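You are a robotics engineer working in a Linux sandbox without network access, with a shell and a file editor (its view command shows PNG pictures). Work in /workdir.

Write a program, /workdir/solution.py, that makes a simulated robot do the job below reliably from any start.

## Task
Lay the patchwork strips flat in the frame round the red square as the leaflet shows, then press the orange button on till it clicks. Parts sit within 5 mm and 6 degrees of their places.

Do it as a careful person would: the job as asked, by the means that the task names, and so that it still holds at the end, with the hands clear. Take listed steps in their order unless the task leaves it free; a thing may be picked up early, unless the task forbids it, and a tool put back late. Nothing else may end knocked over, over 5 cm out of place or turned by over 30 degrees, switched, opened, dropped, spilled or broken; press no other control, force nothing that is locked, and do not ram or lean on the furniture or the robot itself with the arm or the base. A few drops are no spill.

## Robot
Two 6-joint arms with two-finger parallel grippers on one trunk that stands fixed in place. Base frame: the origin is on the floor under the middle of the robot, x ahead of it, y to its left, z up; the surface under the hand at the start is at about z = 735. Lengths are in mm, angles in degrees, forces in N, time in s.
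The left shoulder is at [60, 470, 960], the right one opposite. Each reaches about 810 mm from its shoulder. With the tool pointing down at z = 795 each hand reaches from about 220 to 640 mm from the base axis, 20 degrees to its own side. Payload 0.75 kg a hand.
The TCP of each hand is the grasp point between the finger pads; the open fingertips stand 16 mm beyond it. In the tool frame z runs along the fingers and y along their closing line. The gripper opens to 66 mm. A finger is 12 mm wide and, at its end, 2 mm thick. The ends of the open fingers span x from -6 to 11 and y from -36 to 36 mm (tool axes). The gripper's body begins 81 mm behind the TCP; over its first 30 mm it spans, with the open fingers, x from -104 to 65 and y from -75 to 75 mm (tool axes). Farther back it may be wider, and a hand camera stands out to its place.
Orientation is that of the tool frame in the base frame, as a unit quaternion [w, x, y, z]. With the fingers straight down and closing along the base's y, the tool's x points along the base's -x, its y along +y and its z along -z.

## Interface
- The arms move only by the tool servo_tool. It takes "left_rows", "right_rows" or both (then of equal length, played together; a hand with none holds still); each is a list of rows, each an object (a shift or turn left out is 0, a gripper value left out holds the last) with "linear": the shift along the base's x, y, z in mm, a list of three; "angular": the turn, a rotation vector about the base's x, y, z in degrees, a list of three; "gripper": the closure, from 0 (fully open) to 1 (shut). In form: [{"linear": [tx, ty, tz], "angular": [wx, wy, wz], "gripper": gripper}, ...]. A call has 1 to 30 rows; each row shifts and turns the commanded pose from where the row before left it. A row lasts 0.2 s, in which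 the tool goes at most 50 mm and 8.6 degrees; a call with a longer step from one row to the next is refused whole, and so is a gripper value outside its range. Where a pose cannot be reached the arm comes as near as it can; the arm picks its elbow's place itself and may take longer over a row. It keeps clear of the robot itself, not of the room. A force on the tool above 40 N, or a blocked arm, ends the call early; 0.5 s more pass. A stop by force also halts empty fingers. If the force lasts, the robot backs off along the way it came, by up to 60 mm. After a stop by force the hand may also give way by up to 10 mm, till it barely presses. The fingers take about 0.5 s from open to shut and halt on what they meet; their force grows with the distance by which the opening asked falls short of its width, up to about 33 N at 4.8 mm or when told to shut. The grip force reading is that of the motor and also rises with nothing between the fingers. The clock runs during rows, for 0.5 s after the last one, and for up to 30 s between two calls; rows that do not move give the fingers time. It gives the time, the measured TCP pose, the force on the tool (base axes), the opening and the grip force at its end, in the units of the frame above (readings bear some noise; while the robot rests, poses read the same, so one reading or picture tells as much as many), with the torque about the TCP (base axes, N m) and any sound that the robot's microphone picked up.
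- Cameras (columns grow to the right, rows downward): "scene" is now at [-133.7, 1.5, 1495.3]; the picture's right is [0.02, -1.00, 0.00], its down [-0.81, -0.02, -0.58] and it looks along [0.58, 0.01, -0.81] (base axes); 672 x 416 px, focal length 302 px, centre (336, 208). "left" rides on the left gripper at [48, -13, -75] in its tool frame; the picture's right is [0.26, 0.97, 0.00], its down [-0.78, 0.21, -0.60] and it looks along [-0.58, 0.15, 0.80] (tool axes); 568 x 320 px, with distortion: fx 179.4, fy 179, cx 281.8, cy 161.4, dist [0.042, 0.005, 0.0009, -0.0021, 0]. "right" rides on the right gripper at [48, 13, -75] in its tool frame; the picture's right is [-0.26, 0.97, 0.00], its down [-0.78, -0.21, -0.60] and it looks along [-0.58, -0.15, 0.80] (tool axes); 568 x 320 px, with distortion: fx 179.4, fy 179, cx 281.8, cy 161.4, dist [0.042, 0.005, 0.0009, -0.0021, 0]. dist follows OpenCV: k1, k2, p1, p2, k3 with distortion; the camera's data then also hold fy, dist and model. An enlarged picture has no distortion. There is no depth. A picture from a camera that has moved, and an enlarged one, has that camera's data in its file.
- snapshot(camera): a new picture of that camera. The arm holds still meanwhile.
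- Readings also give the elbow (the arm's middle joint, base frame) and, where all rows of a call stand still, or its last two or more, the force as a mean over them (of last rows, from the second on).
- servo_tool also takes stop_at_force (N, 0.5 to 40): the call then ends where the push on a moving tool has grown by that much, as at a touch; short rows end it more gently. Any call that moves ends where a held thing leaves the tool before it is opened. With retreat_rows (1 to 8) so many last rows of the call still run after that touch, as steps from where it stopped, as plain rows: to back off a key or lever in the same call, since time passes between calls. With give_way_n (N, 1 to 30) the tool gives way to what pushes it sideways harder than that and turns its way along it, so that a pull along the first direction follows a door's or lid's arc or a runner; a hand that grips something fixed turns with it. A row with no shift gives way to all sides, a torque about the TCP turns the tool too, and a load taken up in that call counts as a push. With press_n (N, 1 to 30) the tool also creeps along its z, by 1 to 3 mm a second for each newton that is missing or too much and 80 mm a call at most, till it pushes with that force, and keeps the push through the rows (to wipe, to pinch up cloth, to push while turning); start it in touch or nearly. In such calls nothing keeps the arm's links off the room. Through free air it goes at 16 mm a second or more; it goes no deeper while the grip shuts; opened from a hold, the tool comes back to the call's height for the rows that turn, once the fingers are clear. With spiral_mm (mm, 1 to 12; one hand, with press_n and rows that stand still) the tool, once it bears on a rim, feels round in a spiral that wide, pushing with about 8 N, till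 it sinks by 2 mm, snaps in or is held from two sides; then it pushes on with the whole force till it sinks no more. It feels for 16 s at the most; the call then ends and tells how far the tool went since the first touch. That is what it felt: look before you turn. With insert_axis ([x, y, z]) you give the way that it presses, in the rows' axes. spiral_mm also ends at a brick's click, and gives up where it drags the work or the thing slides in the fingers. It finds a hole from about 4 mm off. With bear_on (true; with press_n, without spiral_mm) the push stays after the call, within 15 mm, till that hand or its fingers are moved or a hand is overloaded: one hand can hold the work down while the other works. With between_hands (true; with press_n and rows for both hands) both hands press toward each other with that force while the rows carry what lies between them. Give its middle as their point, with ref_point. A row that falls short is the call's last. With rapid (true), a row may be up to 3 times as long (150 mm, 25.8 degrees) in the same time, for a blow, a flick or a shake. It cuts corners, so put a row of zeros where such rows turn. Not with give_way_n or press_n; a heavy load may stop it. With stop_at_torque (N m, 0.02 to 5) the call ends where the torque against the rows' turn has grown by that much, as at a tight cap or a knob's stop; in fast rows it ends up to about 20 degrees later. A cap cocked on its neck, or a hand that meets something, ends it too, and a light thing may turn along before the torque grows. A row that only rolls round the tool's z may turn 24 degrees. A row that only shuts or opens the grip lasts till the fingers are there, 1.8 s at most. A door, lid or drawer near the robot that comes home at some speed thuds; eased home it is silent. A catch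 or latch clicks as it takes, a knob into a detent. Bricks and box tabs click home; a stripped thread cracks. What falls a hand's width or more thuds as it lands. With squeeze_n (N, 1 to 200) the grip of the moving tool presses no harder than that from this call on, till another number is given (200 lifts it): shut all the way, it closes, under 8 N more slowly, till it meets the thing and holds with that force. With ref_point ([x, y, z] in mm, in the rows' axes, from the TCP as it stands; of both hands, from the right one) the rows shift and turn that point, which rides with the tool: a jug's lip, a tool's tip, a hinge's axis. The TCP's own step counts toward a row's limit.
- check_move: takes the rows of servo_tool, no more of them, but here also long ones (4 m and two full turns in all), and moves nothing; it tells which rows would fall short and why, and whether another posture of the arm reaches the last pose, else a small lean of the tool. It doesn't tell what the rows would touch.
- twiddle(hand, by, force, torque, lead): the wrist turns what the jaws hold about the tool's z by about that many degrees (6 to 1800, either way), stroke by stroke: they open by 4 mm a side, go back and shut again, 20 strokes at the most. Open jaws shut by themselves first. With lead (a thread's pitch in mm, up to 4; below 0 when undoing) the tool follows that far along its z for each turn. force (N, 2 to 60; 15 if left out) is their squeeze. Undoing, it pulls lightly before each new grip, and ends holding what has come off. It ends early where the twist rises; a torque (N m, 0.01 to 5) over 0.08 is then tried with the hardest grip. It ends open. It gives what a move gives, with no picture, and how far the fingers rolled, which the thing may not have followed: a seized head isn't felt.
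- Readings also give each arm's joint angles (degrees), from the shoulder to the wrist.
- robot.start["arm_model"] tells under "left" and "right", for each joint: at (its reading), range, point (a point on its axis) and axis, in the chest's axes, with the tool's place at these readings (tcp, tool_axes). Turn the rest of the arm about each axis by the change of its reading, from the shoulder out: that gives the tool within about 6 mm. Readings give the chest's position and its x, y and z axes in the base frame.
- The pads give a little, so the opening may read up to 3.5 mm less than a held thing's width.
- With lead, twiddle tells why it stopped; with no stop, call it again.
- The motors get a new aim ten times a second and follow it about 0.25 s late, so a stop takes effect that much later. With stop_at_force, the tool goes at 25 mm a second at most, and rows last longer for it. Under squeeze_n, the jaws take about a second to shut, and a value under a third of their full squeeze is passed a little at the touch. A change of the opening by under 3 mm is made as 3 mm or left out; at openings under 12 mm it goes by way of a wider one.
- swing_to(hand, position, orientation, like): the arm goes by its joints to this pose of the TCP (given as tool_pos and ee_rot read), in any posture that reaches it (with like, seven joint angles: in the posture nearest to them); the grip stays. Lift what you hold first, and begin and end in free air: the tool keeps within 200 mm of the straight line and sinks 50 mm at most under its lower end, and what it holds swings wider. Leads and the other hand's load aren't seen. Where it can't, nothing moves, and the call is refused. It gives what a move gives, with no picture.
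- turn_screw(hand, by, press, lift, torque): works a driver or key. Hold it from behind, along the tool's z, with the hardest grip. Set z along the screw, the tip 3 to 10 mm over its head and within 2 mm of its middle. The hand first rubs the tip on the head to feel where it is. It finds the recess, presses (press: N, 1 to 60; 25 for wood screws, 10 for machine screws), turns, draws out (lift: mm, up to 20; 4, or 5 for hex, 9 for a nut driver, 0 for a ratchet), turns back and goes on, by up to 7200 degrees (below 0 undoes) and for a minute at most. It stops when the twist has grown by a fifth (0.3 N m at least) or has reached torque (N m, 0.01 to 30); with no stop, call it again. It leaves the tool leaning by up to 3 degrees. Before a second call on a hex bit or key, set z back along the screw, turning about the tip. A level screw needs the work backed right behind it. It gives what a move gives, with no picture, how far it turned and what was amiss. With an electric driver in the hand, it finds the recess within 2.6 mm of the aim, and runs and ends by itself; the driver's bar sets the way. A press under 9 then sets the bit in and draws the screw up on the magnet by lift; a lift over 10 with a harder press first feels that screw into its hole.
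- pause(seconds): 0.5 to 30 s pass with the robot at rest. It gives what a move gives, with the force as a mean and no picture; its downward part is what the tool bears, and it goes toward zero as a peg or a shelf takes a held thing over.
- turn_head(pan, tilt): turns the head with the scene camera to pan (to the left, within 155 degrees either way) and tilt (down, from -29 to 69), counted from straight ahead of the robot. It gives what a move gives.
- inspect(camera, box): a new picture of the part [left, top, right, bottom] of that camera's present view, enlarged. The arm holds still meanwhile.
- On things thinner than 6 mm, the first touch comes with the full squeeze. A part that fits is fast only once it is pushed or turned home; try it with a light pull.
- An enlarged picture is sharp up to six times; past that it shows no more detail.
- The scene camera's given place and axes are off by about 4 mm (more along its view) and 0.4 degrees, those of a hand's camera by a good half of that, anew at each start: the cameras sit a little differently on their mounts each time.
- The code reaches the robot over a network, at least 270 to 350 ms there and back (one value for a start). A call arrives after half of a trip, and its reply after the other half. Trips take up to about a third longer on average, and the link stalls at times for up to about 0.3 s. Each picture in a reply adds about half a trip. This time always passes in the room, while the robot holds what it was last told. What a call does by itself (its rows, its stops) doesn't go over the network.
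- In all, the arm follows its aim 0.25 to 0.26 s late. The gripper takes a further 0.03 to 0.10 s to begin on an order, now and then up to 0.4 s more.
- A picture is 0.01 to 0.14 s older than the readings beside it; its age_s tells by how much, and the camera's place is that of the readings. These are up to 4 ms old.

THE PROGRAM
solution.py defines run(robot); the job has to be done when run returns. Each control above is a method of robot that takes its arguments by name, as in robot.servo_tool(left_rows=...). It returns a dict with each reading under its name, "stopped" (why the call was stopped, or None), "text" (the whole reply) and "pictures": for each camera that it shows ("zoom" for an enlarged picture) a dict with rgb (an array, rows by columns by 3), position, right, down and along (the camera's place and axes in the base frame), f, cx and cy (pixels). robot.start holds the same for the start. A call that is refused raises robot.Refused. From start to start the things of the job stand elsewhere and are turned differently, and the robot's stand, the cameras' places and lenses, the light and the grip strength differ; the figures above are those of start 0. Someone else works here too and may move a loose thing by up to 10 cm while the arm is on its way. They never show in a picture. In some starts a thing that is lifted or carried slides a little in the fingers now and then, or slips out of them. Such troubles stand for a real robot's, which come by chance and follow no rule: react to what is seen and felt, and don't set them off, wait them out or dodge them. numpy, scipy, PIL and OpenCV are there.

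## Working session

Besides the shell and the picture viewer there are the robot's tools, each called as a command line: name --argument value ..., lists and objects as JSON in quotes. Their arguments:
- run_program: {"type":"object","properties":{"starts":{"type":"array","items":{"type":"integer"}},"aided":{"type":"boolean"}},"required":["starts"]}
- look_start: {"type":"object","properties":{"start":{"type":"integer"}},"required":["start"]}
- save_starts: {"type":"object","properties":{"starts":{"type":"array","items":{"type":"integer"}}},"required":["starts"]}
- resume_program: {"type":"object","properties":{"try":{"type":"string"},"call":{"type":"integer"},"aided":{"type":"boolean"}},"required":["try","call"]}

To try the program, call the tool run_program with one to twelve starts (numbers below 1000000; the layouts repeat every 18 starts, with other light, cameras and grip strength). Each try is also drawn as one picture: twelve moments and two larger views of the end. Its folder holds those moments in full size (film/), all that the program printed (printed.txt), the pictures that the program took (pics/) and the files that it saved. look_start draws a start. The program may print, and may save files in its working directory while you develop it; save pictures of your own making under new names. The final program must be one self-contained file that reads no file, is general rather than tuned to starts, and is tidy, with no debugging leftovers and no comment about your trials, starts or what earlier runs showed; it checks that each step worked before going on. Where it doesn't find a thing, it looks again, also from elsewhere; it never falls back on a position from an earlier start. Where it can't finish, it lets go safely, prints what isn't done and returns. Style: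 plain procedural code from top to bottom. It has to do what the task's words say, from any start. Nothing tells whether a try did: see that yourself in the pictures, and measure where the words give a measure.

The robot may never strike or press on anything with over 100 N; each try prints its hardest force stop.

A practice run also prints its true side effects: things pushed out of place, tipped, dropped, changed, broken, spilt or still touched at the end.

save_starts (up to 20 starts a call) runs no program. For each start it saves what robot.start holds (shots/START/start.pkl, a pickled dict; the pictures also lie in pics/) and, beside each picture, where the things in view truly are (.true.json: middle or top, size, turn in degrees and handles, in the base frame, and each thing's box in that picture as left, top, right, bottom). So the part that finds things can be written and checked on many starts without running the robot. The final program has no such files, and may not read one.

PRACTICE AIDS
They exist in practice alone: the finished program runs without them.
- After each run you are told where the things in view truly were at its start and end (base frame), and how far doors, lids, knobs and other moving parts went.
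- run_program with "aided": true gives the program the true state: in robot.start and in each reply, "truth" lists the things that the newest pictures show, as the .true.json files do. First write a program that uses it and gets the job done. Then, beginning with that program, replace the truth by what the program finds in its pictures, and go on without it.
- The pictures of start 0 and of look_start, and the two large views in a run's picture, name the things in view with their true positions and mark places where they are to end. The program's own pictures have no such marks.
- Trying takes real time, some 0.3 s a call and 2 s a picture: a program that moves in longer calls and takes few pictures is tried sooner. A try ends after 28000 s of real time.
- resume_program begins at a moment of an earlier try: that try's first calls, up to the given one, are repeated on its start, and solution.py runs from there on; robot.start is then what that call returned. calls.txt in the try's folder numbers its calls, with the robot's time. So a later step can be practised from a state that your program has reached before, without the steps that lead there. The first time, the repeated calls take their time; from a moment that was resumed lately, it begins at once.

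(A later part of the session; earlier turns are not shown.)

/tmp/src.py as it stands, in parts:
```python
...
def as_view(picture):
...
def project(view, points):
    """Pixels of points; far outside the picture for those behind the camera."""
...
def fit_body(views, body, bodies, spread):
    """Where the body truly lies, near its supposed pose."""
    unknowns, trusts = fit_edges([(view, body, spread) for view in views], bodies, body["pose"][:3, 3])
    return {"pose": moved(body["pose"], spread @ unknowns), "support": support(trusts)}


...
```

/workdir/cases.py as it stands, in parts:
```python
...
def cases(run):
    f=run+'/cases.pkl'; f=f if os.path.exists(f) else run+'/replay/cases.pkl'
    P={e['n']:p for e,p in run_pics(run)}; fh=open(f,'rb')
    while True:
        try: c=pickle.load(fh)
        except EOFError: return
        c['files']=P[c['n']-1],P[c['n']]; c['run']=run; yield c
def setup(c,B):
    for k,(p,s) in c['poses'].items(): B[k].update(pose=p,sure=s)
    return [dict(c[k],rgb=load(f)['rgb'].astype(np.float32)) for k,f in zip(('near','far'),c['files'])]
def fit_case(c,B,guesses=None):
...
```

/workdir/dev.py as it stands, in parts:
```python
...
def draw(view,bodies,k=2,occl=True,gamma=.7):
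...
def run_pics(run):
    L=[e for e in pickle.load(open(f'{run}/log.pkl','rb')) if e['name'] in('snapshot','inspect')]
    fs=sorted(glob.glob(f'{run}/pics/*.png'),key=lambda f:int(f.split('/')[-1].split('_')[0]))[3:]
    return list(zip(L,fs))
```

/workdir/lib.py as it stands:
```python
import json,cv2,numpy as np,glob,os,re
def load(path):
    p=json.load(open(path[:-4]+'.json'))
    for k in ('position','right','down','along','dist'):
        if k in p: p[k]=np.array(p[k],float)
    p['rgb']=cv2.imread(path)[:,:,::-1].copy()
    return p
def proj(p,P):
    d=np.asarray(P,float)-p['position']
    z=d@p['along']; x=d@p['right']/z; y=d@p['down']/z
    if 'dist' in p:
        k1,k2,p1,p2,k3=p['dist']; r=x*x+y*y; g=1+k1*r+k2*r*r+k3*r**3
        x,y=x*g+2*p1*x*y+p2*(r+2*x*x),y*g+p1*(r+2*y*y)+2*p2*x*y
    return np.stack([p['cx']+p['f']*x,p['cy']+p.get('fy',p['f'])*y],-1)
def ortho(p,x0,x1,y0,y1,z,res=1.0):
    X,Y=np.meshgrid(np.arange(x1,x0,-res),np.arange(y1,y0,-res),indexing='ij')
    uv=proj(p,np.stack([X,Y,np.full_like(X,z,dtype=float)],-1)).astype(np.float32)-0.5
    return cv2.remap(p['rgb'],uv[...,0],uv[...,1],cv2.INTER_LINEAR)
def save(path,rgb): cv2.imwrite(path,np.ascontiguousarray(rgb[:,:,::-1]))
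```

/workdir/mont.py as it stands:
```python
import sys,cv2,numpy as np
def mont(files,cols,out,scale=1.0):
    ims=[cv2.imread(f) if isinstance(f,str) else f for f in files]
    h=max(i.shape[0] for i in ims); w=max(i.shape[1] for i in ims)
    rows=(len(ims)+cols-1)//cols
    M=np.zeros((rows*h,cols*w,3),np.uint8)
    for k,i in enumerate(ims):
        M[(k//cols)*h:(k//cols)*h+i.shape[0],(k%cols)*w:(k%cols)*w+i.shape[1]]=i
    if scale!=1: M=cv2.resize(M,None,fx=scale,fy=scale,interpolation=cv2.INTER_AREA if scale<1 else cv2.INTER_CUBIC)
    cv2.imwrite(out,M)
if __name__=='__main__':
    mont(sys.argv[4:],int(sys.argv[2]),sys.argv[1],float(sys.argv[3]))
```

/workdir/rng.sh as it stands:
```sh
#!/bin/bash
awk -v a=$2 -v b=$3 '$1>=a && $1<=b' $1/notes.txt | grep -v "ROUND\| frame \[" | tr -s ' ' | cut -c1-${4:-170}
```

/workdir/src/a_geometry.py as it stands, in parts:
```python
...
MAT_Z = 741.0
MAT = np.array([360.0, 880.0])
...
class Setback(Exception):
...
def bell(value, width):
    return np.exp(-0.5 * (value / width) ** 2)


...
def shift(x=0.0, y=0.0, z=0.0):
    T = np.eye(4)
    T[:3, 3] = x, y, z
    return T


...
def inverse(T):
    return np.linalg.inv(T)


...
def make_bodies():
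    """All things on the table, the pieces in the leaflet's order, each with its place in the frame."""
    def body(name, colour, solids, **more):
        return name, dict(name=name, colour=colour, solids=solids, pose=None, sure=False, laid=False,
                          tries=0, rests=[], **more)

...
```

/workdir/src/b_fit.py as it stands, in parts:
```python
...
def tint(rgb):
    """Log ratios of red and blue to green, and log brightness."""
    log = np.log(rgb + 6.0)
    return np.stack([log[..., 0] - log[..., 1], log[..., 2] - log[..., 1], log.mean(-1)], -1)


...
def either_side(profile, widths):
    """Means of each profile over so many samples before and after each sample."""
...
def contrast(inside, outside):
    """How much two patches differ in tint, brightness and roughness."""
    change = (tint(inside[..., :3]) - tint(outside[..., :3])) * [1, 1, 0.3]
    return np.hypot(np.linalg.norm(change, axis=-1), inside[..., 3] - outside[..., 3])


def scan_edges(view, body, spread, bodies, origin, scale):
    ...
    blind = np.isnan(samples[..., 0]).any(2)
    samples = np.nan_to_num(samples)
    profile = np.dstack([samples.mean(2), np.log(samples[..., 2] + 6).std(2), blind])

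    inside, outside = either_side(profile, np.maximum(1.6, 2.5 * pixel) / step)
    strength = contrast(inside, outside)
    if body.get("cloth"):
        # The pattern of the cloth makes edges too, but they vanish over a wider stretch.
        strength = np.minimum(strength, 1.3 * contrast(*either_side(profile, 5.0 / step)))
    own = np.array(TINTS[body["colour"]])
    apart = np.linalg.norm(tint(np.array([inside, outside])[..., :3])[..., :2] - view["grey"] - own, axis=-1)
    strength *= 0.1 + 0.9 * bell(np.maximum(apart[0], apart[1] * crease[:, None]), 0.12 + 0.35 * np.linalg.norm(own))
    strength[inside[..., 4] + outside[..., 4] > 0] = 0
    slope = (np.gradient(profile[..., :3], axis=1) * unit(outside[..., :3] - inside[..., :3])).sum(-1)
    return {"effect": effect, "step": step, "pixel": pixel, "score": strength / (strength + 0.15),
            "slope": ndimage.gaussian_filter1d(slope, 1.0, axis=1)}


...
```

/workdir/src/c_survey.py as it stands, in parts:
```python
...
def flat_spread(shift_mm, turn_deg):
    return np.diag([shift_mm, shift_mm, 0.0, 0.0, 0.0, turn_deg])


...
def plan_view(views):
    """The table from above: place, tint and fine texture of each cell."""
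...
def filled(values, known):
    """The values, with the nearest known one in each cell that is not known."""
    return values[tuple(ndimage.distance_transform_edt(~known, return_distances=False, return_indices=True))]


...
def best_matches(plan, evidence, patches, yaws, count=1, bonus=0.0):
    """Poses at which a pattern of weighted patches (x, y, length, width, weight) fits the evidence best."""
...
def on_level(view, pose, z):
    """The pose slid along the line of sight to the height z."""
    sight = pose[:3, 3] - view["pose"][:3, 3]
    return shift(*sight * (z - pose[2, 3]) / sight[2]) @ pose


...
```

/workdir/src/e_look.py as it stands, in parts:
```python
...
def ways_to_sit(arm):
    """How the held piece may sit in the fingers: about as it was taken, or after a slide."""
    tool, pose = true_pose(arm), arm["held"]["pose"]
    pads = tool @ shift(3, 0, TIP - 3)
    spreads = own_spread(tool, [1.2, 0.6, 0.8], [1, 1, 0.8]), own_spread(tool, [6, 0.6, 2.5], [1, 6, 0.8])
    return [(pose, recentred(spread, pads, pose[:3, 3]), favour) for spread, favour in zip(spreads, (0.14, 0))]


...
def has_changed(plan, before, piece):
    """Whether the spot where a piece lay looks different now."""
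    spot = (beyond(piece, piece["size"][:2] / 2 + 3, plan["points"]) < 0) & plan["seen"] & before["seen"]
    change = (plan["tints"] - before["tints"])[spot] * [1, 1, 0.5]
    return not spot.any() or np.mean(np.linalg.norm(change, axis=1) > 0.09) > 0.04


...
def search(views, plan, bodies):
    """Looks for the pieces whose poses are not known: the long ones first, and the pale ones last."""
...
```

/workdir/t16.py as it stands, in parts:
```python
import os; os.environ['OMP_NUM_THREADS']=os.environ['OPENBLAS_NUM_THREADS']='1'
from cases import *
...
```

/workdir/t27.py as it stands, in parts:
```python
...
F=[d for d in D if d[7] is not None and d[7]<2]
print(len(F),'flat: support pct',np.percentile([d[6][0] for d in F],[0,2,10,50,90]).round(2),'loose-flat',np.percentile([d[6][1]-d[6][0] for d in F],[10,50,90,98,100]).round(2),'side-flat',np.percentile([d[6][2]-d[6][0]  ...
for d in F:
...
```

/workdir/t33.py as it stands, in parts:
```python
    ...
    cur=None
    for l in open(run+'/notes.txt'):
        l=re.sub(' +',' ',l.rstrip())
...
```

```bash
cd /workdir && cat > t34.py <<'E'
from dev import *
def first_views(run):
    P=run_pics(run); sc=as_view(load(P[0][1]))
    return [dict(as_view(load(P[k][1])),pose=sc['pose']) for k in (1,2)]
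if __name__=='__main__':
  for run in sys.argv[1:]:
    V=first_views(run); plan=plan_view(V); B=make_bodies(); g=np.median(plan['tints'][plan['seen']],0)[:2]
    V=[dict(v,grey=g) for v in V]; a,b=MAT
    light = filled(plan["tints"][..., 2], plan["seen"])
    relief = np.clip(light - ndimage.gaussian_filter(light, 6), -0.06, 0.06)
    border = [patch for side in (-1, 1) for out in (-1, 1) for patch in
              ((side * (a / 2 + 7 * out), 0, 12, b, out), (0, side * (b / 2 + 7 * out), a, 12, out))]
    for score, pose in best_matches(plan, relief * plan["seen"], border, np.arange(-12, 12.1, 1.0), 6):
        guess = dict(B['mat'], pose=on_level(V[0], pose @ shift(z=8), MAT_Z))
        print(run,pose[:2,3],round(score,3),round(fit_body(V, guess, [], flat_spread(5, 0.6))['support'],2))
    im=np.hstack([v['rgb'][...,::-1] for v in V]).astype(np.uint8)
    r=cv2.resize(((relief*plan['seen'])[::-1,::-1]*2000+128).astype(np.uint8),(im.shape[1],680))
    cv2.imwrite('m.jpg',np.vstack([im,np.dstack([r]*3)]))
E
python3 t34.py runs/024_start4 runs/025_start4
```

```text
runs/024_start4 [455.   -2.5] 0.269 0.25
runs/024_start4 [ 457.5 -192.5] 0.256 0.34
runs/024_start4 [455.  177.5] 0.238 0.29
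runs/024_start4 [455.  137.5] 0.199 0.2
runs/024_start4 [455. 300.] 0.185 0.44
runs/024_start4 [455.  -77.5] 0.18 0.31
runs/025_start4 [455.   -2.5] 0.268 0.41
runs/025_start4 [ 457.5 -192.5] 0.253 0.39
runs/025_start4 [455.  177.5] 0.239 0.47
runs/025_start4 [455. 140.] 0.194 0.21
runs/025_start4 [455. 300.] 0.187 0.36
runs/025_start4 [455.  -77.5] 0.18 0.3
```

View /workdir/m.jpg

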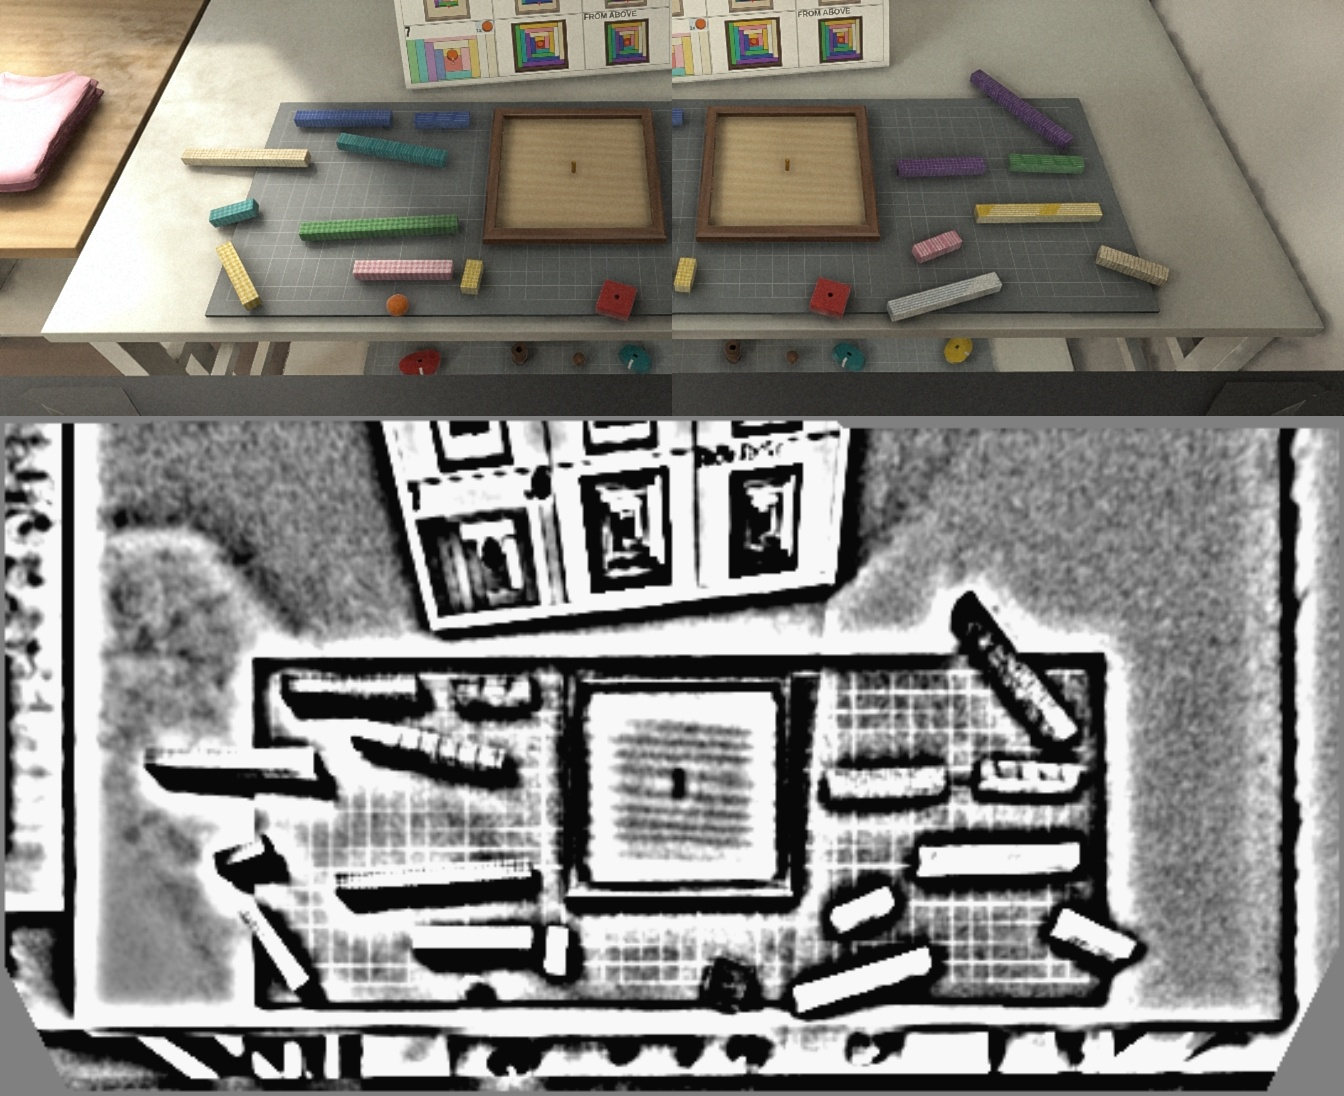

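```bash
cd /workdir && ./rng.sh runs/025_start5 352 366 200; ./rng.sh runs/025_start9 396 412 200; python3 mont.py m.jpg 2 0.8 runs/025_start5/round0360.jpg runs/025_start9/round0398.jpg
```

```text
353 look [-0.4 1.2 0.5 -0.1 0. 0. ] marks 0.70/176 fing 0.56/15 piece 0.84/26 0.88/28 g 2 [0.87, 0.75, 0.86] [-1.6 -0. 1.3 2. 91. -0.1] ERR [-2.2 -0.4 1.3] yaw -0.3 tilt 91/0
355 look [-0.1 0. -0. 0. -0. 0. ] marks 0.69/179 fing 0.58/15 piece 0.82/26 0.90/29 g 3 [0.86, 0.89, 0.76, 0.86] [-0.1 0. 0. 0. 0. 0. ] ERR [-2.3 -0.4 1.3] yaw -0.4 tilt 91/0
355 SETBACK the yellow 100 mm strip lies otherwise than it seemed
356 travel 17 0.0
360 weak blue 80 mm strip 0.62 False
360 weak teal 60 mm strip 0.66 False
360 weak red square 0.41 False
360 found yellow 100 mm strip [390. -38.9 763.8] False 0.76 [0.7 1.1] ERR [ 4.8 -1. -8.2] yaw -0.3 tilt 9/0
360 found blue 80 mm strip [408.2 -27.7 756. ] True 0.84 [0.2 0.5 0.9] ERR [-0. -0.7 0. ] yaw -0.9 tilt 0/0
360 found teal 60 mm strip [376.8 -67.1 756. ] True 0.81 [1.1] ERR [-1.4 -0.2 0. ] yaw -0.8 tilt 0/0
360 found red square [413.2 -57.5 776.4] False 0.68 [0.5] ERR [ 4. -0.5 20.4] yaw -2.2 tilt 9/0
360 PLAN yellow 100 mm strip right mat cost 4.3 direct inf grip [ 33.4 180. 7. ] slant 0 roll 0 [ 375.7 -234.1]
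360 travel 19 0.0
363 look [ 1.7 -1. -1.2 -0.3 0.2 0. ] marks 0.60/176 fing 0.55/15 piece 0.86/19 0.94/12 g 1 [0.85, 0.89, 0.68, 0.7] [-6.1 0.6 7.5 2.2 82.6 -0.4] ERR [-1.4 -0.5 -0.7] yaw -0.8 tilt 92/0
365 look [-0.9 -0.1 0.4 0. -0.2 0.1] marks 0.63/172 fing 0.36/15 piece 0.73/20 0.71/23 g 2 [0.84, 0.85, 0.72, 0.76] [ 0.7 -0.1 0.5 -2.8 -91.4 0.1] ERR [-0.6 -0.6 -0.2] yaw -0.6 tilt 1/0
366 miss [ 0.1 0.3 -1.8 0.2 -0.1 -0.1] -1.2
398 weak blue 80 mm strip 0.68 False
398 weak teal 60 mm strip 0.66 False
398 weak red square 0.36 False
398 found yellow 100 mm strip [412.7 -34.8 761.8] False 0.77 [0.3 0.7 1.1] ERR [ 6. -0.7 -9.2] yaw 0.2 tilt 1/0
398 found blue 80 mm strip [431.7 -25.3 756. ] True 0.62 [0.3 0.5 0.7] ERR [ 1.1 -1.2 1. ] yaw -0.2 tilt 0/0
398 found teal 60 mm strip [399.7 -64.7 756. ] True 0.68 [0. 1.] ERR [-1. -0.6 1. ] yaw 0.3 tilt 0/0
398 PLAN yellow 100 mm strip right mat cost 6.09 direct inf grip [ 28.1 180. 35. ] slant 0 roll 0 [ 604.2 -124.4]
398 travel 19 0.0
401 look [-2.5 1. -0.6 -0. 1.5 0.7] marks 0.51/79 fing 0.81/29 piece 0.79/26 0.57/7 g 3 [0.58, 0.59, 0.57, 0.74] [-7.4 0. 12.2 -0. 87.9 -0.4] ERR [-1.5 -0.7 2.9] yaw -0.1 tilt 89/0
403 look [-0.5 0.1 0.3 -0. -0.1 0. ] marks 0.54/78 fing 0.80/29 piece 0.81/26 0.66/8 g 3 [0.87, 0.71, 0.59, 0.77] [-0.9 0. -0.2 -0. 1.1 0.1] ERR [-2.4 -0.7 2.7] yaw 0.0 tilt 90/0
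403 SETBACK the yellow 100 mm strip lies otherwise than it seemed
404 travel 19 0.0
408 weak blue 80 mm strip 0.65 False
408 weak teal 60 mm strip 0.65 False
408 weak red square 0.39 False
408 found yellow 100 mm strip [412.6 -34.8 761.8] False 0.77 [0.4 0.7 1.1] ERR [ 6. -0.7 -9.2] yaw 0.1 tilt 1/0
408 found blue 80 mm strip [427.2 -25.2 760.3] False 0.85 [0.2 0.5 0.9] ERR [-3.4 -1. 5.3] yaw -0.2 tilt 2/0
408 found teal 60 mm strip [399.6 -64.6 756. ] True 0.69 [0. 1.] ERR [-1. -0.5 1. ] yaw 0.2 tilt 0/0
408 PLAN yellow 100 mm strip right mat cost 4.58 direct inf grip [ 30.5 180. 21. ] slant 0 roll 0 [ 475.5 -213.5]
408 travel 19 0.0
411 look [ 3. -1.2 -0.6 -0.1 -0.2 -0.8] marks 0.56/97 fing 0.68/19 piece 0.81/21 0.86/12 g 1 [0.67, 0.83, 0.59, 0.66] [-7.3 0.2 8.4 0.2 88.5 -0.8] ERR [-1.6 -0.6 -0.8] yaw -0.3 tilt 89/0
```

View /workdir/m.jpg

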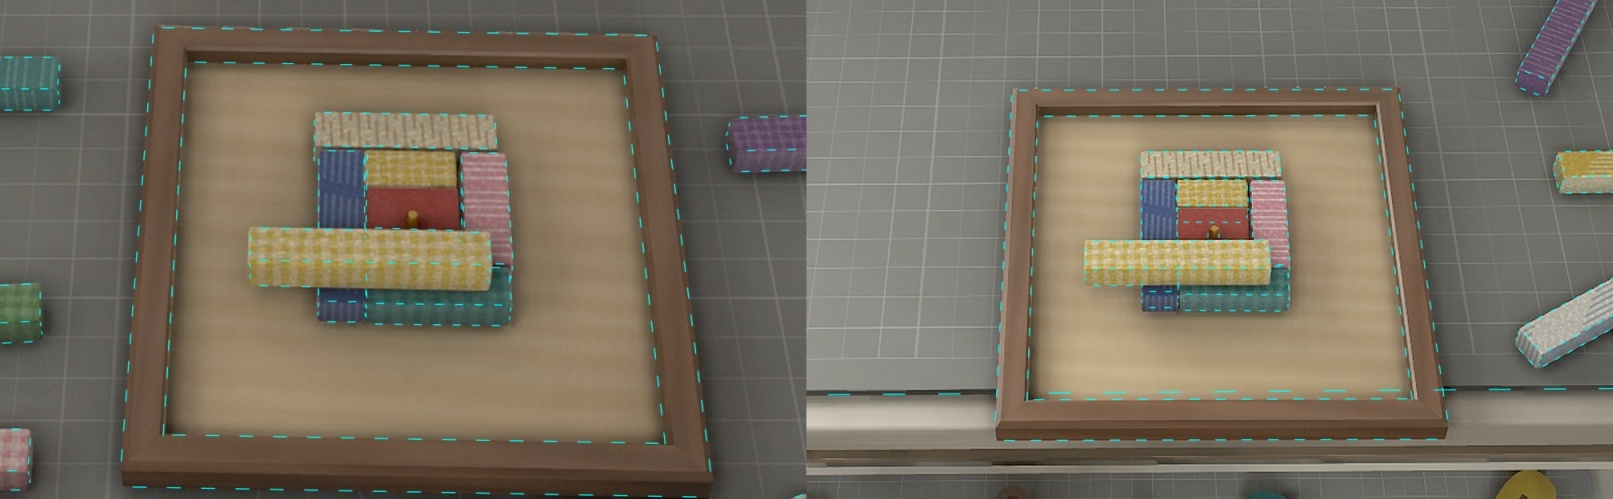

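```bash
cd /workdir && cat > t35.py <<'E'
from cases import *
import collections
rows=[]
for run in sys.argv[1:]:
    N={int(l.split()[0]):l for l in open(run+'/notes.txt') if ' look [' in l}
    for c in cases(run):
        if not c['piece'] or c['held'] or 'strip' not in c['piece'] or not c['truth'] or c['n'] not in N: continue
        l=N[c['n']]; S=eval(re.search(r'g \d+ (\[.*?\])',l)[1]); fav=[g[2] for g in c['guesses']]
        if 0.17 not in fav: continue
        k=fav.index(0.17); tilt=min(c['truth']['tilt'],180-c['truth']['tilt']); nf=int(re.search(r'piece \S+ \S+/(\d+)',l)[1])
        rows.append((run[5:],c['n'],c['piece'][:10],tilt,S[k],S[k+1],max(S[:k]),0.12 in fav,nf))
flat=[r for r in rows if r[3]<2]
print(len(flat),'flat; side-flat pct',np.percentile([r[5]-r[4] for r in flat],[50,90,97,99,100]),'loose-flat',np.percentile([r[6]-r[4] for r in flat],[50,90,97,99,100]),'flat sup',np.percentile([r[4] for r in flat],[0,1,3,10,50]))
P=[r for r in flat if r[7]]
print(len(P),'placed; side-flat pct',np.percentile([r[5]-r[4] for r in P],[50,90,97,99,100]),'loose-flat',np.percentile([r[6]-r[4] for r in P],[50,90,97,99,100]),'flat sup',np.percentile([r[4] for r in P],[0,1,3,10,50]))
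for r in flat:
    if r[5]-r[4]>.06 or r[6]-r[4]>.15: print('F',*r)
for r in rows:
    if r[3]>8: print('T',*r)
E
python3 t35.py runs/024* runs/025*
```

```text
692 flat; side-flat pct [-0.28 -0.06  0.08  0.17  0.24] loose-flat [0.02 0.08 0.17 0.32 0.64] flat sup [0.   0.33 0.59 0.75 0.87]
189 placed; side-flat pct [-0.33 -0.11  0.02  0.2   0.24] loose-flat [0.02 0.08 0.2  0.28 0.32] flat sup [0.41 0.43 0.52 0.71 0.88]
F 025_start10 353 yellow 100 0 0.76 0.83 0.92 False 0
F 025_start10 355 yellow 100 0 0.78 0.87 0.88 False 0
F 025_start12 372 cream 80 m 0 0.66 0.27 0.86 False 20
F 025_start12 464 yellow 100 0 0.5 0.74 0.73 True 0
F 025_start12 466 yellow 100 0 0.52 0.76 0.8 True 0
F 025_start14 660 yellow 100 0 0.76 0.86 0.89 False 37
F 025_start14 662 yellow 100 0 0.77 0.85 0.89 False 37
F 025_start2 874 cream 180  0 0.75 0.54 0.94 True 0
F 025_start2 876 cream 180  0 0.69 0.54 0.92 True 0
F 025_start4 234 teal 60 mm 0 0.28 0.32 0.89 False 26
F 025_start4 236 teal 60 mm 0 0.31 0.3 0.91 False 15
F 025_start4 244 teal 60 mm 0 0.3 0.38 0.92 False 13
F 025_start4 246 teal 60 mm 0 0.29 0.36 0.93 False 13
F 025_start4 249 teal 60 mm 0 0.33 0.56 0.94 False 5
F 025_start4 251 teal 60 mm 0 0.33 0.54 0.91 False 5
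F 025_start5 353 yellow 100 0 0.75 0.86 0.87 False 28
F 025_start5 355 yellow 100 0 0.76 0.86 0.89 False 29
F 025_start5 363 yellow 100 0 0.68 0.7 0.89 False 12
F 025_start5 765 cream 180  0 0.59 0.48 0.74 True 32
F 025_start7 425 yellow 100 0 0.73 0.82 0.8 False 34
F 025_start7 427 yellow 100 0 0.75 0.81 0.81 False 35
F 025_start8 450 cream 80 m 0 0.41 0.44 0.73 True 23
F 025_start8 462 cream 80 m 0 0.32 0.38 0.66 False 4
F 025_start8 470 cream 80 m 0 0.38 0.36 0.58 False 6
F 025_start8 472 cream 80 m 0 0.4 0.37 0.59 False 9
F 025_start8 491 cream 80 m 0 0.42 0.43 0.58 True 19
F 025_start9 391 yellow 100 0 0.69 0.77 0.78 False 28
F 025_start9 393 yellow 100 0 0.69 0.77 0.78 False 28
F 025_start9 401 yellow 100 0 0.57 0.74 0.59 False 7
F 025_start9 403 yellow 100 0 0.59 0.77 0.87 False 8
F 025_start9 411 yellow 100 0 0.59 0.66 0.83 False 12
F 025_start9 413 yellow 100 0 0.63 0.75 0.84 False 19
F 025_start9 426 yellow 100 0 0.66 0.78 0.81 False 29
F 025_start9 428 yellow 100 0 0.66 0.77 0.8 False 29
F 025_start9 447 yellow 100 0 0.63 0.76 0.7 False 27
F 025_start9 449 yellow 100 0 0.64 0.78 0.78 False 27
F 025_start9 457 yellow 100 0 0.62 0.68 0.78 False 17
F 025_start9 460 yellow 100 0 0.72 0.81 0.76 False 18
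F 025_start9 462 yellow 100 0 0.75 0.81 0.86 False 18
F 025_start9 514 yellow 100 0 0.51 0.71 0.79 True 0
F 025_start9 516 yellow 100 0 0.52 0.72 0.78 True 0
T 025_start10 400 green 100  90 0.47 0.85 0.84 False 36
T 025_start10 402 green 100  90 0.45 0.84 0.83 False 38
T 025_start10 410 green 100  90 0.5 0.88 0.87 False 36
T 025_start10 412 green 100  90 0.49 0.86 0.86 False 35
T 025_start10 415 green 100  90 0.49 0.85 0.86 False 32
T 025_start10 417 green 100  90 0.49 0.85 0.85 False 34
T 025_start14 589 yellow 100 12 0.64 0.67 0.77 True 0
T 025_start14 591 yellow 100 12 0.67 0.63 0.83 True 0
T 025_start14 599 yellow 100 12 0.62 0.58 0.76 True 13
T 025_start14 601 yellow 100 12 0.61 0.51 0.77 True 13
T 025_start14 604 yellow 100 12 0.77 0.64 0.76 True 2
T 025_start14 606 yellow 100 12 0.81 0.68 0.84 True 3
T 025_start14 624 yellow 100 11 0.62 0.64 0.8 True 32
T 025_start14 626 yellow 100 11 0.71 0.71 0.86 True 32
T 025_start14 634 yellow 100 11 0.7 0.64 0.9 True 24
T 025_start14 636 yellow 100 11 0.7 0.64 0.91 True 24
T 025_start14 639 yellow 100 11 0.75 0.66 0.9 True 24
T 025_start14 641 yellow 100 11 0.75 0.68 0.9 True 24
T 025_start17 36 pink 60 mm 90 0.59 0.85 0.88 False 8
T 025_start17 38 pink 60 mm 90 0.6 0.82 0.86 False 8
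T 025_start17 46 pink 60 mm 90 0.65 0.83 0.84 False 11
T 025_start17 48 pink 60 mm 90 0.53 0.84 0.87 False 11
T 025_start17 52 pink 60 mm 90 0.74 0.78 0.82 False 8
T 025_start17 60 pink 60 mm 90 0.66 0.91 0.72 False 8
T 025_start17 62 pink 60 mm 90 0.73 0.92 0.91 False 12
T 025_start17 70 pink 60 mm 90 0.58 0.87 0.87 False 17
T 025_start17 72 pink 60 mm 90 0.57 0.85 0.85 False 17
T 025_start17 75 pink 60 mm 90 0.62 0.82 0.86 False 14
T 025_start17 77 pink 60 mm 90 0.65 0.86 0.87 False 14
T 025_start4 202 teal 60 mm 10 0.44 0.47 0.83 False 25
T 025_start4 204 teal 60 mm 10 0.47 0.35 0.89 False 21
T 025_start4 212 teal 60 mm 10 0.52 0.42 0.88 False 25
T 025_start4 214 teal 60 mm 10 0.5 0.43 0.87 False 25
T 025_start4 217 teal 60 mm 10 0.53 0.42 0.87 False 21
T 025_start4 219 teal 60 mm 10 0.54 0.4 0.87 False 21
T 025_start4 266 teal 60 mm 20 0.38 0.31 0.8 False 25
T 025_start4 268 teal 60 mm 20 0.36 0.37 0.87 False 23
T 025_start4 276 teal 60 mm 20 0.42 0.33 0.88 False 16
T 025_start4 278 teal 60 mm 20 0.39 0.33 0.87 False 16
T 025_start4 281 teal 60 mm 20 0.37 0.35 0.86 False 16
T 025_start4 283 teal 60 mm 20 0.37 0.34 0.89 False 17
T 025_start4 312 teal 60 mm 37 0.1 0.11 0.18 False 22
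T 025_start4 331 teal 60 mm 37 0.22 0.28 0.35 False 33
T 025_start7 449 yellow 100 51 0.51 0.63 0.84 True 0
T 025_start7 451 yellow 100 51 0.54 0.61 0.9 False 0
T 025_start7 459 yellow 100 51 0.61 0.7 0.81 False 0
T 025_start7 461 yellow 100 51 0.62 0.62 0.79 False 0
T 025_start7 589 blue 140 m 90 0.55 0.87 0.88 False 52
T 025_start7 597 blue 140 m 90 0.57 0.88 0.87 False 50
T 025_start7 599 blue 140 m 90 0.58 0.89 0.89 False 51
T 025_start7 602 blue 140 m 90 0.51 0.88 0.88 False 48
T 025_start7 604 blue 140 m 90 0.52 0.87 0.87 False 48
T 025_start7 626 blue 140 m 90 0.57 0.82 0.84 False 44
T 025_start7 628 blue 140 m 90 0.57 0.82 0.85 False 43
T 025_start7 636 blue 140 m 90 0.58 0.84 0.86 False 46
T 025_start7 638 blue 140 m 90 0.58 0.83 0.86 False 46
T 025_start7 641 blue 140 m 90 0.57 0.78 0.8 False 47
T 025_start7 643 blue 140 m 90 0.57 0.76 0.79 False 48
T 025_start8 396 yellow 100 11 0.76 0.73 0.73 True 0
T 025_start8 398 yellow 100 11 0.77 0.74 0.99 True 0
T 025_start8 406 yellow 100 11 0.61 0.62 0.79 True 15
T 025_start8 408 yellow 100 11 0.59 0.55 0.85 True 18
T 025_start8 411 yellow 100 11 0.66 0.67 0.84 True 13
T 025_start8 413 yellow 100 11 0.68 0.67 0.87 True 13
```

```bash
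cd /workdir && grep -E "come down" runs/025*/notes.txt | cut -c6-60; ./rng.sh runs/025_start12 347 384 170 | grep -v "miss\|travel"; ./rng.sh runs/025_start8 455 500 170 | grep -v "miss\|travel"
```

```text
025_start12/notes.txt:379 SETBACK the hand has come dow
025_start12/notes.txt:522 SETBACK the hand has come dow
025_start14/notes.txt:695 SETBACK the hand has come dow
025_start14/notes.txt:727 SETBACK the hand has come dow
025_start5/notes.txt:411 SETBACK the hand has come down
025_start8/notes.txt:494 SETBACK the hand has come down
347 PLAN yellow 100 mm strip left frame cost 1.58 direct 1.58 grip [32.8 0. 28. ] slant 0 roll 0 [417.2 -55.3]
350 look [ 0.5 -7.1 2.1 -1.7 -0.9 1.1] marks 0.81/44 fing 0.73/30 piece 0.83/26 0.94/41 g 1 [0.92, 0.9, 0.52] [ 0.4 -0. -0.3 -0.3 -0.1 -0.1] ERR [-0.8 -0.3 -0.3] yaw 0.1 
353 look [-0.3 0.1 -0.2 0.2 0.1 0.1] marks 0.68/25 fing 0.72/30 piece 0.91/26 0.93/40 g 1 [0.93, 0.92, 0.54] [-0. -0.1 -0.2 -0.2 -0. 0. ] ERR [-0.8 -0.4 -0.2] yaw 0.1 til
355 shut 18.5 depth 6.7
359 SETBACK the frame is not where it was
369 found purple 120 mm strip [ 487.6 -197.2 749. ] True 0.8 [1.2] ERR [-0.2 -1. 0. ] yaw -0.1 tilt 0/0
369 found yellow 100 mm strip [352.7 390.6 749. ] True 0.73 [1.1] ERR [-1.1 -0.2 0. ] yaw 0.7 tilt 0/0
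369 found white 140 mm strip [ 363.7 -255.3 749. ] True 0.84 [1.2] ERR [-0.1 -1. 0. ] yaw 0.1 tilt 0/0
369 PLAN cream 80 mm strip right frame cost 3.39 direct 3.39 grip [32.6 0. 7. ] slant 0 roll 0 [466.8 -68.5]
372 look [ 1.8 -0.7 0.1 -0.3 -0.4 -0.2] marks 0.82/209 fing 0.51/20 piece 0.72/14 0.97/20 g 0 [0.86, 0.66, 0.27] [ 1.5 -0.2 0.2 1.6 -1.5 -5.8] ERR [-1.2 -0.1 0.2] yaw 2.0
376 look [ 0.2 -0.4 0.7 0.1 0.1 -0.1] marks 0.78/184 fing 0.60/15 piece 0.81/17 0.84/21 g 1 [0.85, 0.83, 0.49] [ 0.3 -0. -0.1 -0. -0.5 -1.2] ERR [-0.8 -0.2 -0.1] yaw 0.8 
379 SETBACK the hand has come down on something
384 found cream 80 mm strip [468.1 -84.7 756. ] True 0.86 [1.3] ERR [-0.7 0. 0. ] yaw -0.1 tilt 0/0
384 PLAN cream 80 mm strip right frame cost 4.4 direct 4.4 grip [-34.5 0. -42. ] slant 0 roll 0 [466.9 -68.5]
457 PLAN cream 80 mm strip right mat cost 15.9 direct inf grip [-15.2 0. 28. ] slant 0 roll 90 [ 501.1 -355. ]
460 look [ 2.8 -0.5 1.9 0.3 -0.2 -0.3] marks 0.69/101 fing 0.45/24 piece 0.42/35 0.25/4 g 2 [0.49, 0.49, 0.4] [ -2.1 -0.4 3.7 7. 133.7 -0. ] ERR [-21. 6.5 3.8] yaw -0.8 t
462 look [-0.2 -0. -0.2 0. 0. -0.1] marks 0.71/99 fing 0.43/27 piece 0.65/25 0.69/4 g 1 [0.52, 0.66, 0.32, 0.38] [ -0.8 -0.4 1.7 -2. -95.3 -3.8] ERR [-21.7 6.1 5.5] yaw -
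462 SETBACK the cream 80 mm strip lies otherwise than it seemed
467 PLAN cream 80 mm strip right mat cost 6.84 direct inf grip [-17.9 0. 14. ] slant -8 roll 0 [ 548.8 -333.7]
470 look [-1.4 1.1 0. -0.1 0.3 0.2] marks 0.72/152 fing 0.56/25 piece 0.57/27 0.60/6 g 0 [0.58, 0.5, 0.38, 0.36] [ 0.4 0.7 2.4 -2.2 5.1 0.2] ERR [-21.3 6.9 7.8] yaw -0.7 
472 look [-0.4 0.1 -0.2 -0. -0. 0.1] marks 0.71/155 fing 0.46/25 piece 0.59/31 0.60/9 g 1 [0.49, 0.59, 0.4, 0.37] [ 9.4 -4.4 -2.1 -1.7 -79.1 -3.7] ERR [-11.9 2.4 5.7] yaw
472 SETBACK the cream 80 mm strip lies otherwise than it seemed
477 PLAN cream 80 mm strip left mat cost 11.84 direct inf grip [-29.9 0. -21. ] slant 0 roll 90 [360.8 322.7]
480 look [ 1.3 2.1 -1.1 -0.2 -0.8 0.6] marks 0.74/254 fing 0.68/22 piece 0.36/28 0.41/18 g 2 [0.45, 0.46, 0.38, 0.41] [ -1.4 -0.7 -5.9 2.2 118.2 4.5] ERR [-13.3 1.9 -0.1]
480 SETBACK the cream 80 mm strip lies otherwise than it seemed
485 PLAN cream 80 mm strip right frame cost 6.48 direct 6.48 grip [36.8 0. 28. ] slant 0 roll 0 [459.4 -19.6]
488 look [ 2.3 -0.2 1.2 -0.3 0.1 -0.5] marks 0.78/169 fing 0.37/28 piece 0.36/22 0.51/19 g 1 [0.57, 0.43, 0.45, 0.31, 0.32] [-5.5 0.3 0.2 -0. -0.7 -0.6] ERR [-19.3 0.7 0.
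491 look [ 0.8 -0.5 0.1 0. -0.1 -0.1] marks 0.77/140 fing 0.41/29 piece 0.42/22 0.42/19 g 1 [0.58, 0.42, 0.43, 0.34, 0.3] [-0.2 0.2 0.2 -0. -0.2 -0.2] ERR [-19.5 0.9 0.2]
494 SETBACK the hand has come down on something
499 weak cream 80 mm strip 0.29 False
499 found cream 80 mm strip [470.6 -23.6 756. ] True 0.79 [1.2] ERR [-0.8 0.4 0. ] yaw 0.3 tilt 0/0
499 PUSH cream 80 mm strip 0 [11.8 4.1 -3.8 -0. ]
499 STAND right [468.4 -19.7 770.9 179.3 18. 0. ] 1.02
```

```bash
cd /workdir && cat > t36.py <<'E'
from cases import *
ims=[]
for a in sys.argv[1:]:
    s,n=a.split(':'); run='runs/'+s if '_' in s else 'runs/025_start'+s
    c=[c for c in cases(run) if c['n']==int(n)][0]; B=make_bodies(); F=fit_case(c,B); near,far=setup(c,B)
    k=[g[2] for g in c['guesses']].index(0.17); f=F[k]; print(a,[round(x['support'],2) for x in F],k)
    ch=f['tool']@inverse(c['tool']); v=dict(near,pose=ch@near['pose']); p=dict(B[c['piece']],pose=f['pose'])
    im=draw(v,[p],3); u=(project(v,f['pose'][:3,3])*3).astype(int); x=np.clip(u[0]-200,0,im.shape[1]-400); ims.append(im[:620,x:x+400])
cv2.imwrite('m.jpg',np.hstack(ims))
E
python3 t36.py 12:464 9:514 9:403 5:353
```

```text
12:464 [np.float64(0.72), np.float64(0.73), np.float64(0.5), np.float64(0.74), np.float64(0.65), np.float64(0.73)] 2
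9:514 [np.float64(0.79), np.float64(0.68), np.float64(0.51), np.float64(0.71), np.float64(0.64), np.float64(0.77)] 2
9:403 [np.float64(0.87), np.float64(0.71), np.float64(0.59), np.float64(0.77)] 2
5:353 [np.float64(0.87), np.float64(0.75), np.float64(0.86)] 1
```

View /workdir/m.jpg

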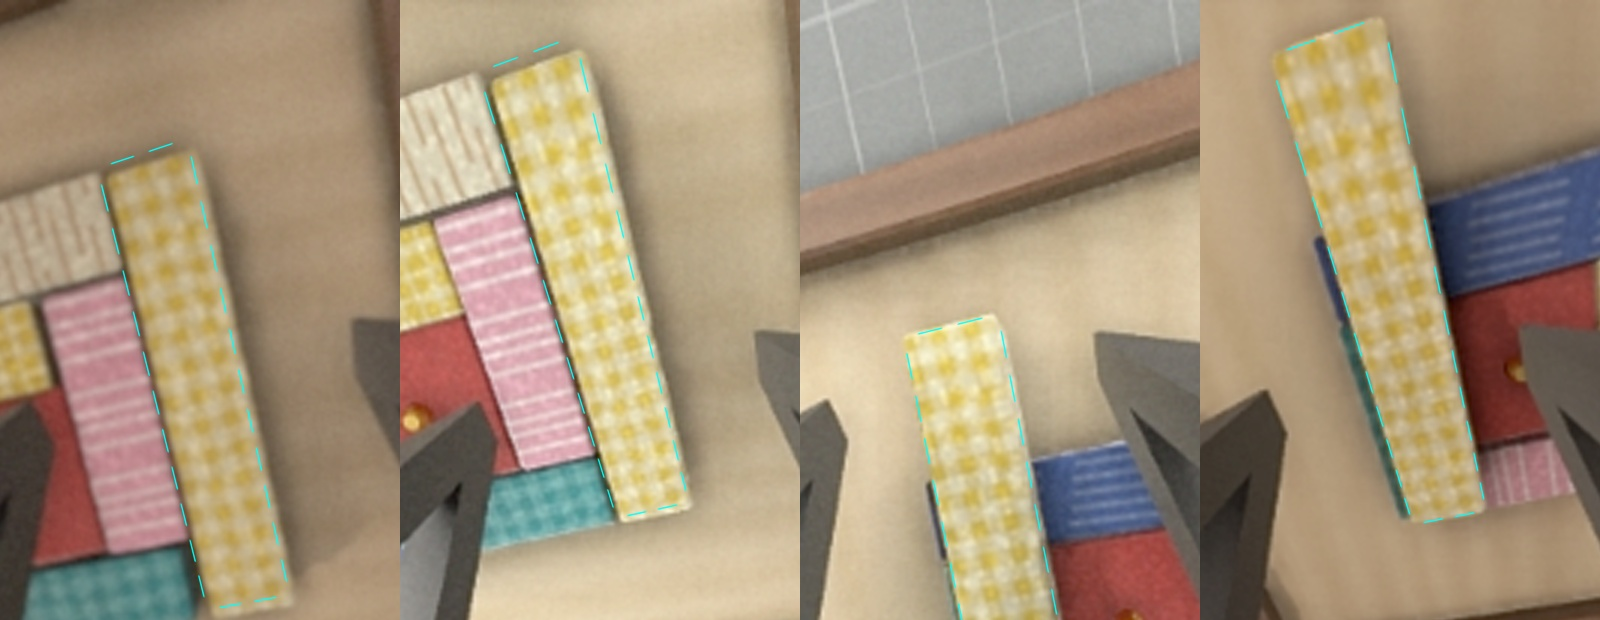

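```bash
cd /workdir && rm -rf bak025 && cp -r src bak025 && cat > t37.py <<'E'
# edge score variants on recorded looks
import sys,os
os.environ['OMP_NUM_THREADS']=os.environ['OPENBLAS_NUM_THREADS']='1'
from cases import *
import dev
cv2.setNumThreads(1)
SRC=open('src/b_fit.py').read()
VAR={'base':[],
'gate':[("    strength *= 0.1 + 0.9 * bell(","    apart = np.minimum(apart, np.linalg.norm(tint(np.array(either_side(profile, 5.0 / step))[..., :3])[..., :2] - view['grey'] - own, axis=-1)) if body.get('cloth') else apart\n    strength *= 0.1 + 0.9 * bell(")],
'wide':[("    strength *= 0.1 + 0.9 * bell(","    apart = np.linalg.norm(tint(np.array(either_side(profile, 5.0 / step))[..., :3])[..., :2] - view['grey'] - own, axis=-1) if body.get('cloth') else apart\n    strength *= 0.1 + 0.9 * bell(")],
'b5':[("[1, 1, 0.3]","[1, 1, 0.5]")],'b8':[("[1, 1, 0.3]","[1, 1, 0.8]")],
'w8':[("5.0 / step","8.0 / step")],'k1':[("1.3 * contrast","1.0 * contrast")]}
C=[]
for run in sorted(glob.glob('runs/025*')):
    if run.endswith('start4'): continue
    for i,c in enumerate(cases(run)):
        if not c['piece'] or c['held'] or 'strip' not in c['piece'] or not c['truth']: continue
        fav=[g[2] for g in c['guesses']]; t=min(c['truth']['tilt'],180-c['truth']['tilt'])
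        if 0.17 not in fav or 2<t<85: continue
        k=fav.index(.17)
        if np.linalg.norm(c['guesses'][k][0][:3,3]-c['truth']['centre']-c['off'])>8: continue
        kind='side' if t>85 else 'y100' if 'yellow 100' in c['piece'] else 'pale' if c['piece'][:2] in('cr','wh','ye') else 'rest'
        if i%{'side':2,'y100':3,'pale':6,'rest':14}[kind]==0: C.append((kind,c,c['guesses'][k:k+2]))
for name in sys.argv[1:]:
    s=SRC
    for v in name.split('+'):
        for a,b in VAR[v]: assert a in s; s=s.replace(a,b)
    exec(s,dev.__dict__); import cases as cs; cs.fit_edges=dev.fit_edges
    R={}
    for kind,c,G in C:
        F=fit_case(c,make_bodies(),G); f=F[kind=='side']; e=(f['pose'][:3,3]-c['truth']['centre']-c['off'])@f['pose'][:3,:3]
        R.setdefault(kind,[]).append([f['support'],F[0]['support']-F[1]['support'],e[0],e[1],f['marks']])
    for k,v in sorted(R.items()):
        v=np.array(v); print(name,k,len(v),'sup',np.percentile(v[:,0],[0,15,50]),'flat-side',np.percentile(v[:,1],[0,15,50,100]),'rms',np.sqrt((v[:,2:4]**2).mean(0)),'marks %.2f'%v[:,4].mean(),flush=True)
E
(python3 t37.py base wide b8 > o1.txt 2>&1 &) ; time python3 t37.py gate b5 gate+b5 > o2.txt 2>&1; sleep 10; cat o1.txt o2.txt
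```

```text
base pale 44 sup [0.66 0.72 0.85] flat-side [0.03 0.17 0.3  0.54] rms [0.89 1.19] marks 0.72
base rest 27 sup [0.78 0.81 0.88] flat-side [0.12 0.21 0.31 0.59] rms [1.24 1.46] marks 0.73
base side 14 sup [0.78 0.82 0.85] flat-side [-0.39 -0.37 -0.26 -0.04] rms [1.48 0.2 ] marks 0.75
base y100 33 sup [0.51 0.71 0.8 ] flat-side [-0.19 -0.08  0.05  0.34] rms [1.04 1.37] marks 0.70
wide pale 44 sup [0.64 0.72 0.83] flat-side [0.06 0.15 0.3  0.53] rms [0.88 1.18] marks 0.70
wide rest 27 sup [0.76 0.79 0.88] flat-side [0.1  0.2  0.25 0.6 ] rms [1.24 1.46] marks 0.72
wide side 14 sup [0.77 0.81 0.84] flat-side [-0.39 -0.36 -0.25 -0.05] rms [1.46 0.2 ] marks 0.75
wide y100 33 sup [0.47 0.72 0.81] flat-side [-0.31 -0.04  0.08  0.38] rms [1.04 1.43] marks 0.70
b8 pale 44 sup [0.64 0.77 0.86] flat-side [0.05 0.15 0.31 0.5 ] rms [0.86 1.21] marks 0.75
b8 rest 27 sup [0.78 0.82 0.88] flat-side [-0.    0.17  0.26  0.59] rms [1.23 1.46] marks 0.75
b8 side 14 sup [0.74 0.83 0.85] flat-side [-0.48 -0.41 -0.3  -0.05] rms [1.62 0.21] marks 0.76
b8 y100 33 sup [0.67 0.79 0.87] flat-side [-0.12  0.01  0.1   0.43] rms [1.04 1.24] marks 0.74
gate pale 44 sup [0.63 0.73 0.84] flat-side [0.06 0.17 0.31 0.53] rms [0.88 1.19] marks 0.72
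gate rest 27 sup [0.76 0.8  0.88] flat-side [0.1  0.19 0.27 0.49] rms [1.24 1.47] marks 0.73
gate side 14 sup [0.77 0.81 0.85] flat-side [-0.44 -0.37 -0.25 -0.05] rms [1.46 0.19] marks 0.75
gate y100 33 sup [0.62 0.74 0.82] flat-side [-0.16 -0.02  0.08  0.35] rms [1.04 1.36] marks 0.71
b5 pale 44 sup [0.64 0.76 0.86] flat-side [0.03 0.16 0.31 0.53] rms [0.88 1.2 ] marks 0.74
b5 rest 27 sup [0.78 0.82 0.87] flat-side [0.11 0.2  0.28 0.59] rms [1.24 1.45] marks 0.75
b5 side 14 sup [0.76 0.82 0.84] flat-side [-0.39 -0.36 -0.27 -0.08] rms [1.57 0.2 ] marks 0.76
b5 y100 33 sup [0.62 0.75 0.86] flat-side [-0.15 -0.01  0.07  0.34] rms [1.04 1.25] marks 0.73
gate+b5 pale 44 sup [0.62 0.75 0.86] flat-side [0.05 0.15 0.31 0.49] rms [0.87 1.2 ] marks 0.74
gate+b5 rest 27 sup [0.75 0.8  0.88] flat-side [0.01 0.21 0.27 0.61] rms [1.23 1.46] marks 0.75
gate+b5 side 14 sup [0.77 0.83 0.84] flat-side [-0.39 -0.36 -0.25 -0.08] rms [1.56 0.2 ] marks 0.76
gate+b5 y100 33 sup [0.65 0.76 0.86] flat-side [-0.13  0.    0.07  0.29] rms [1.04 1.37] marks 0.73
real	3m13.389s
user	2m58.958s
sys	0m2.246s
```

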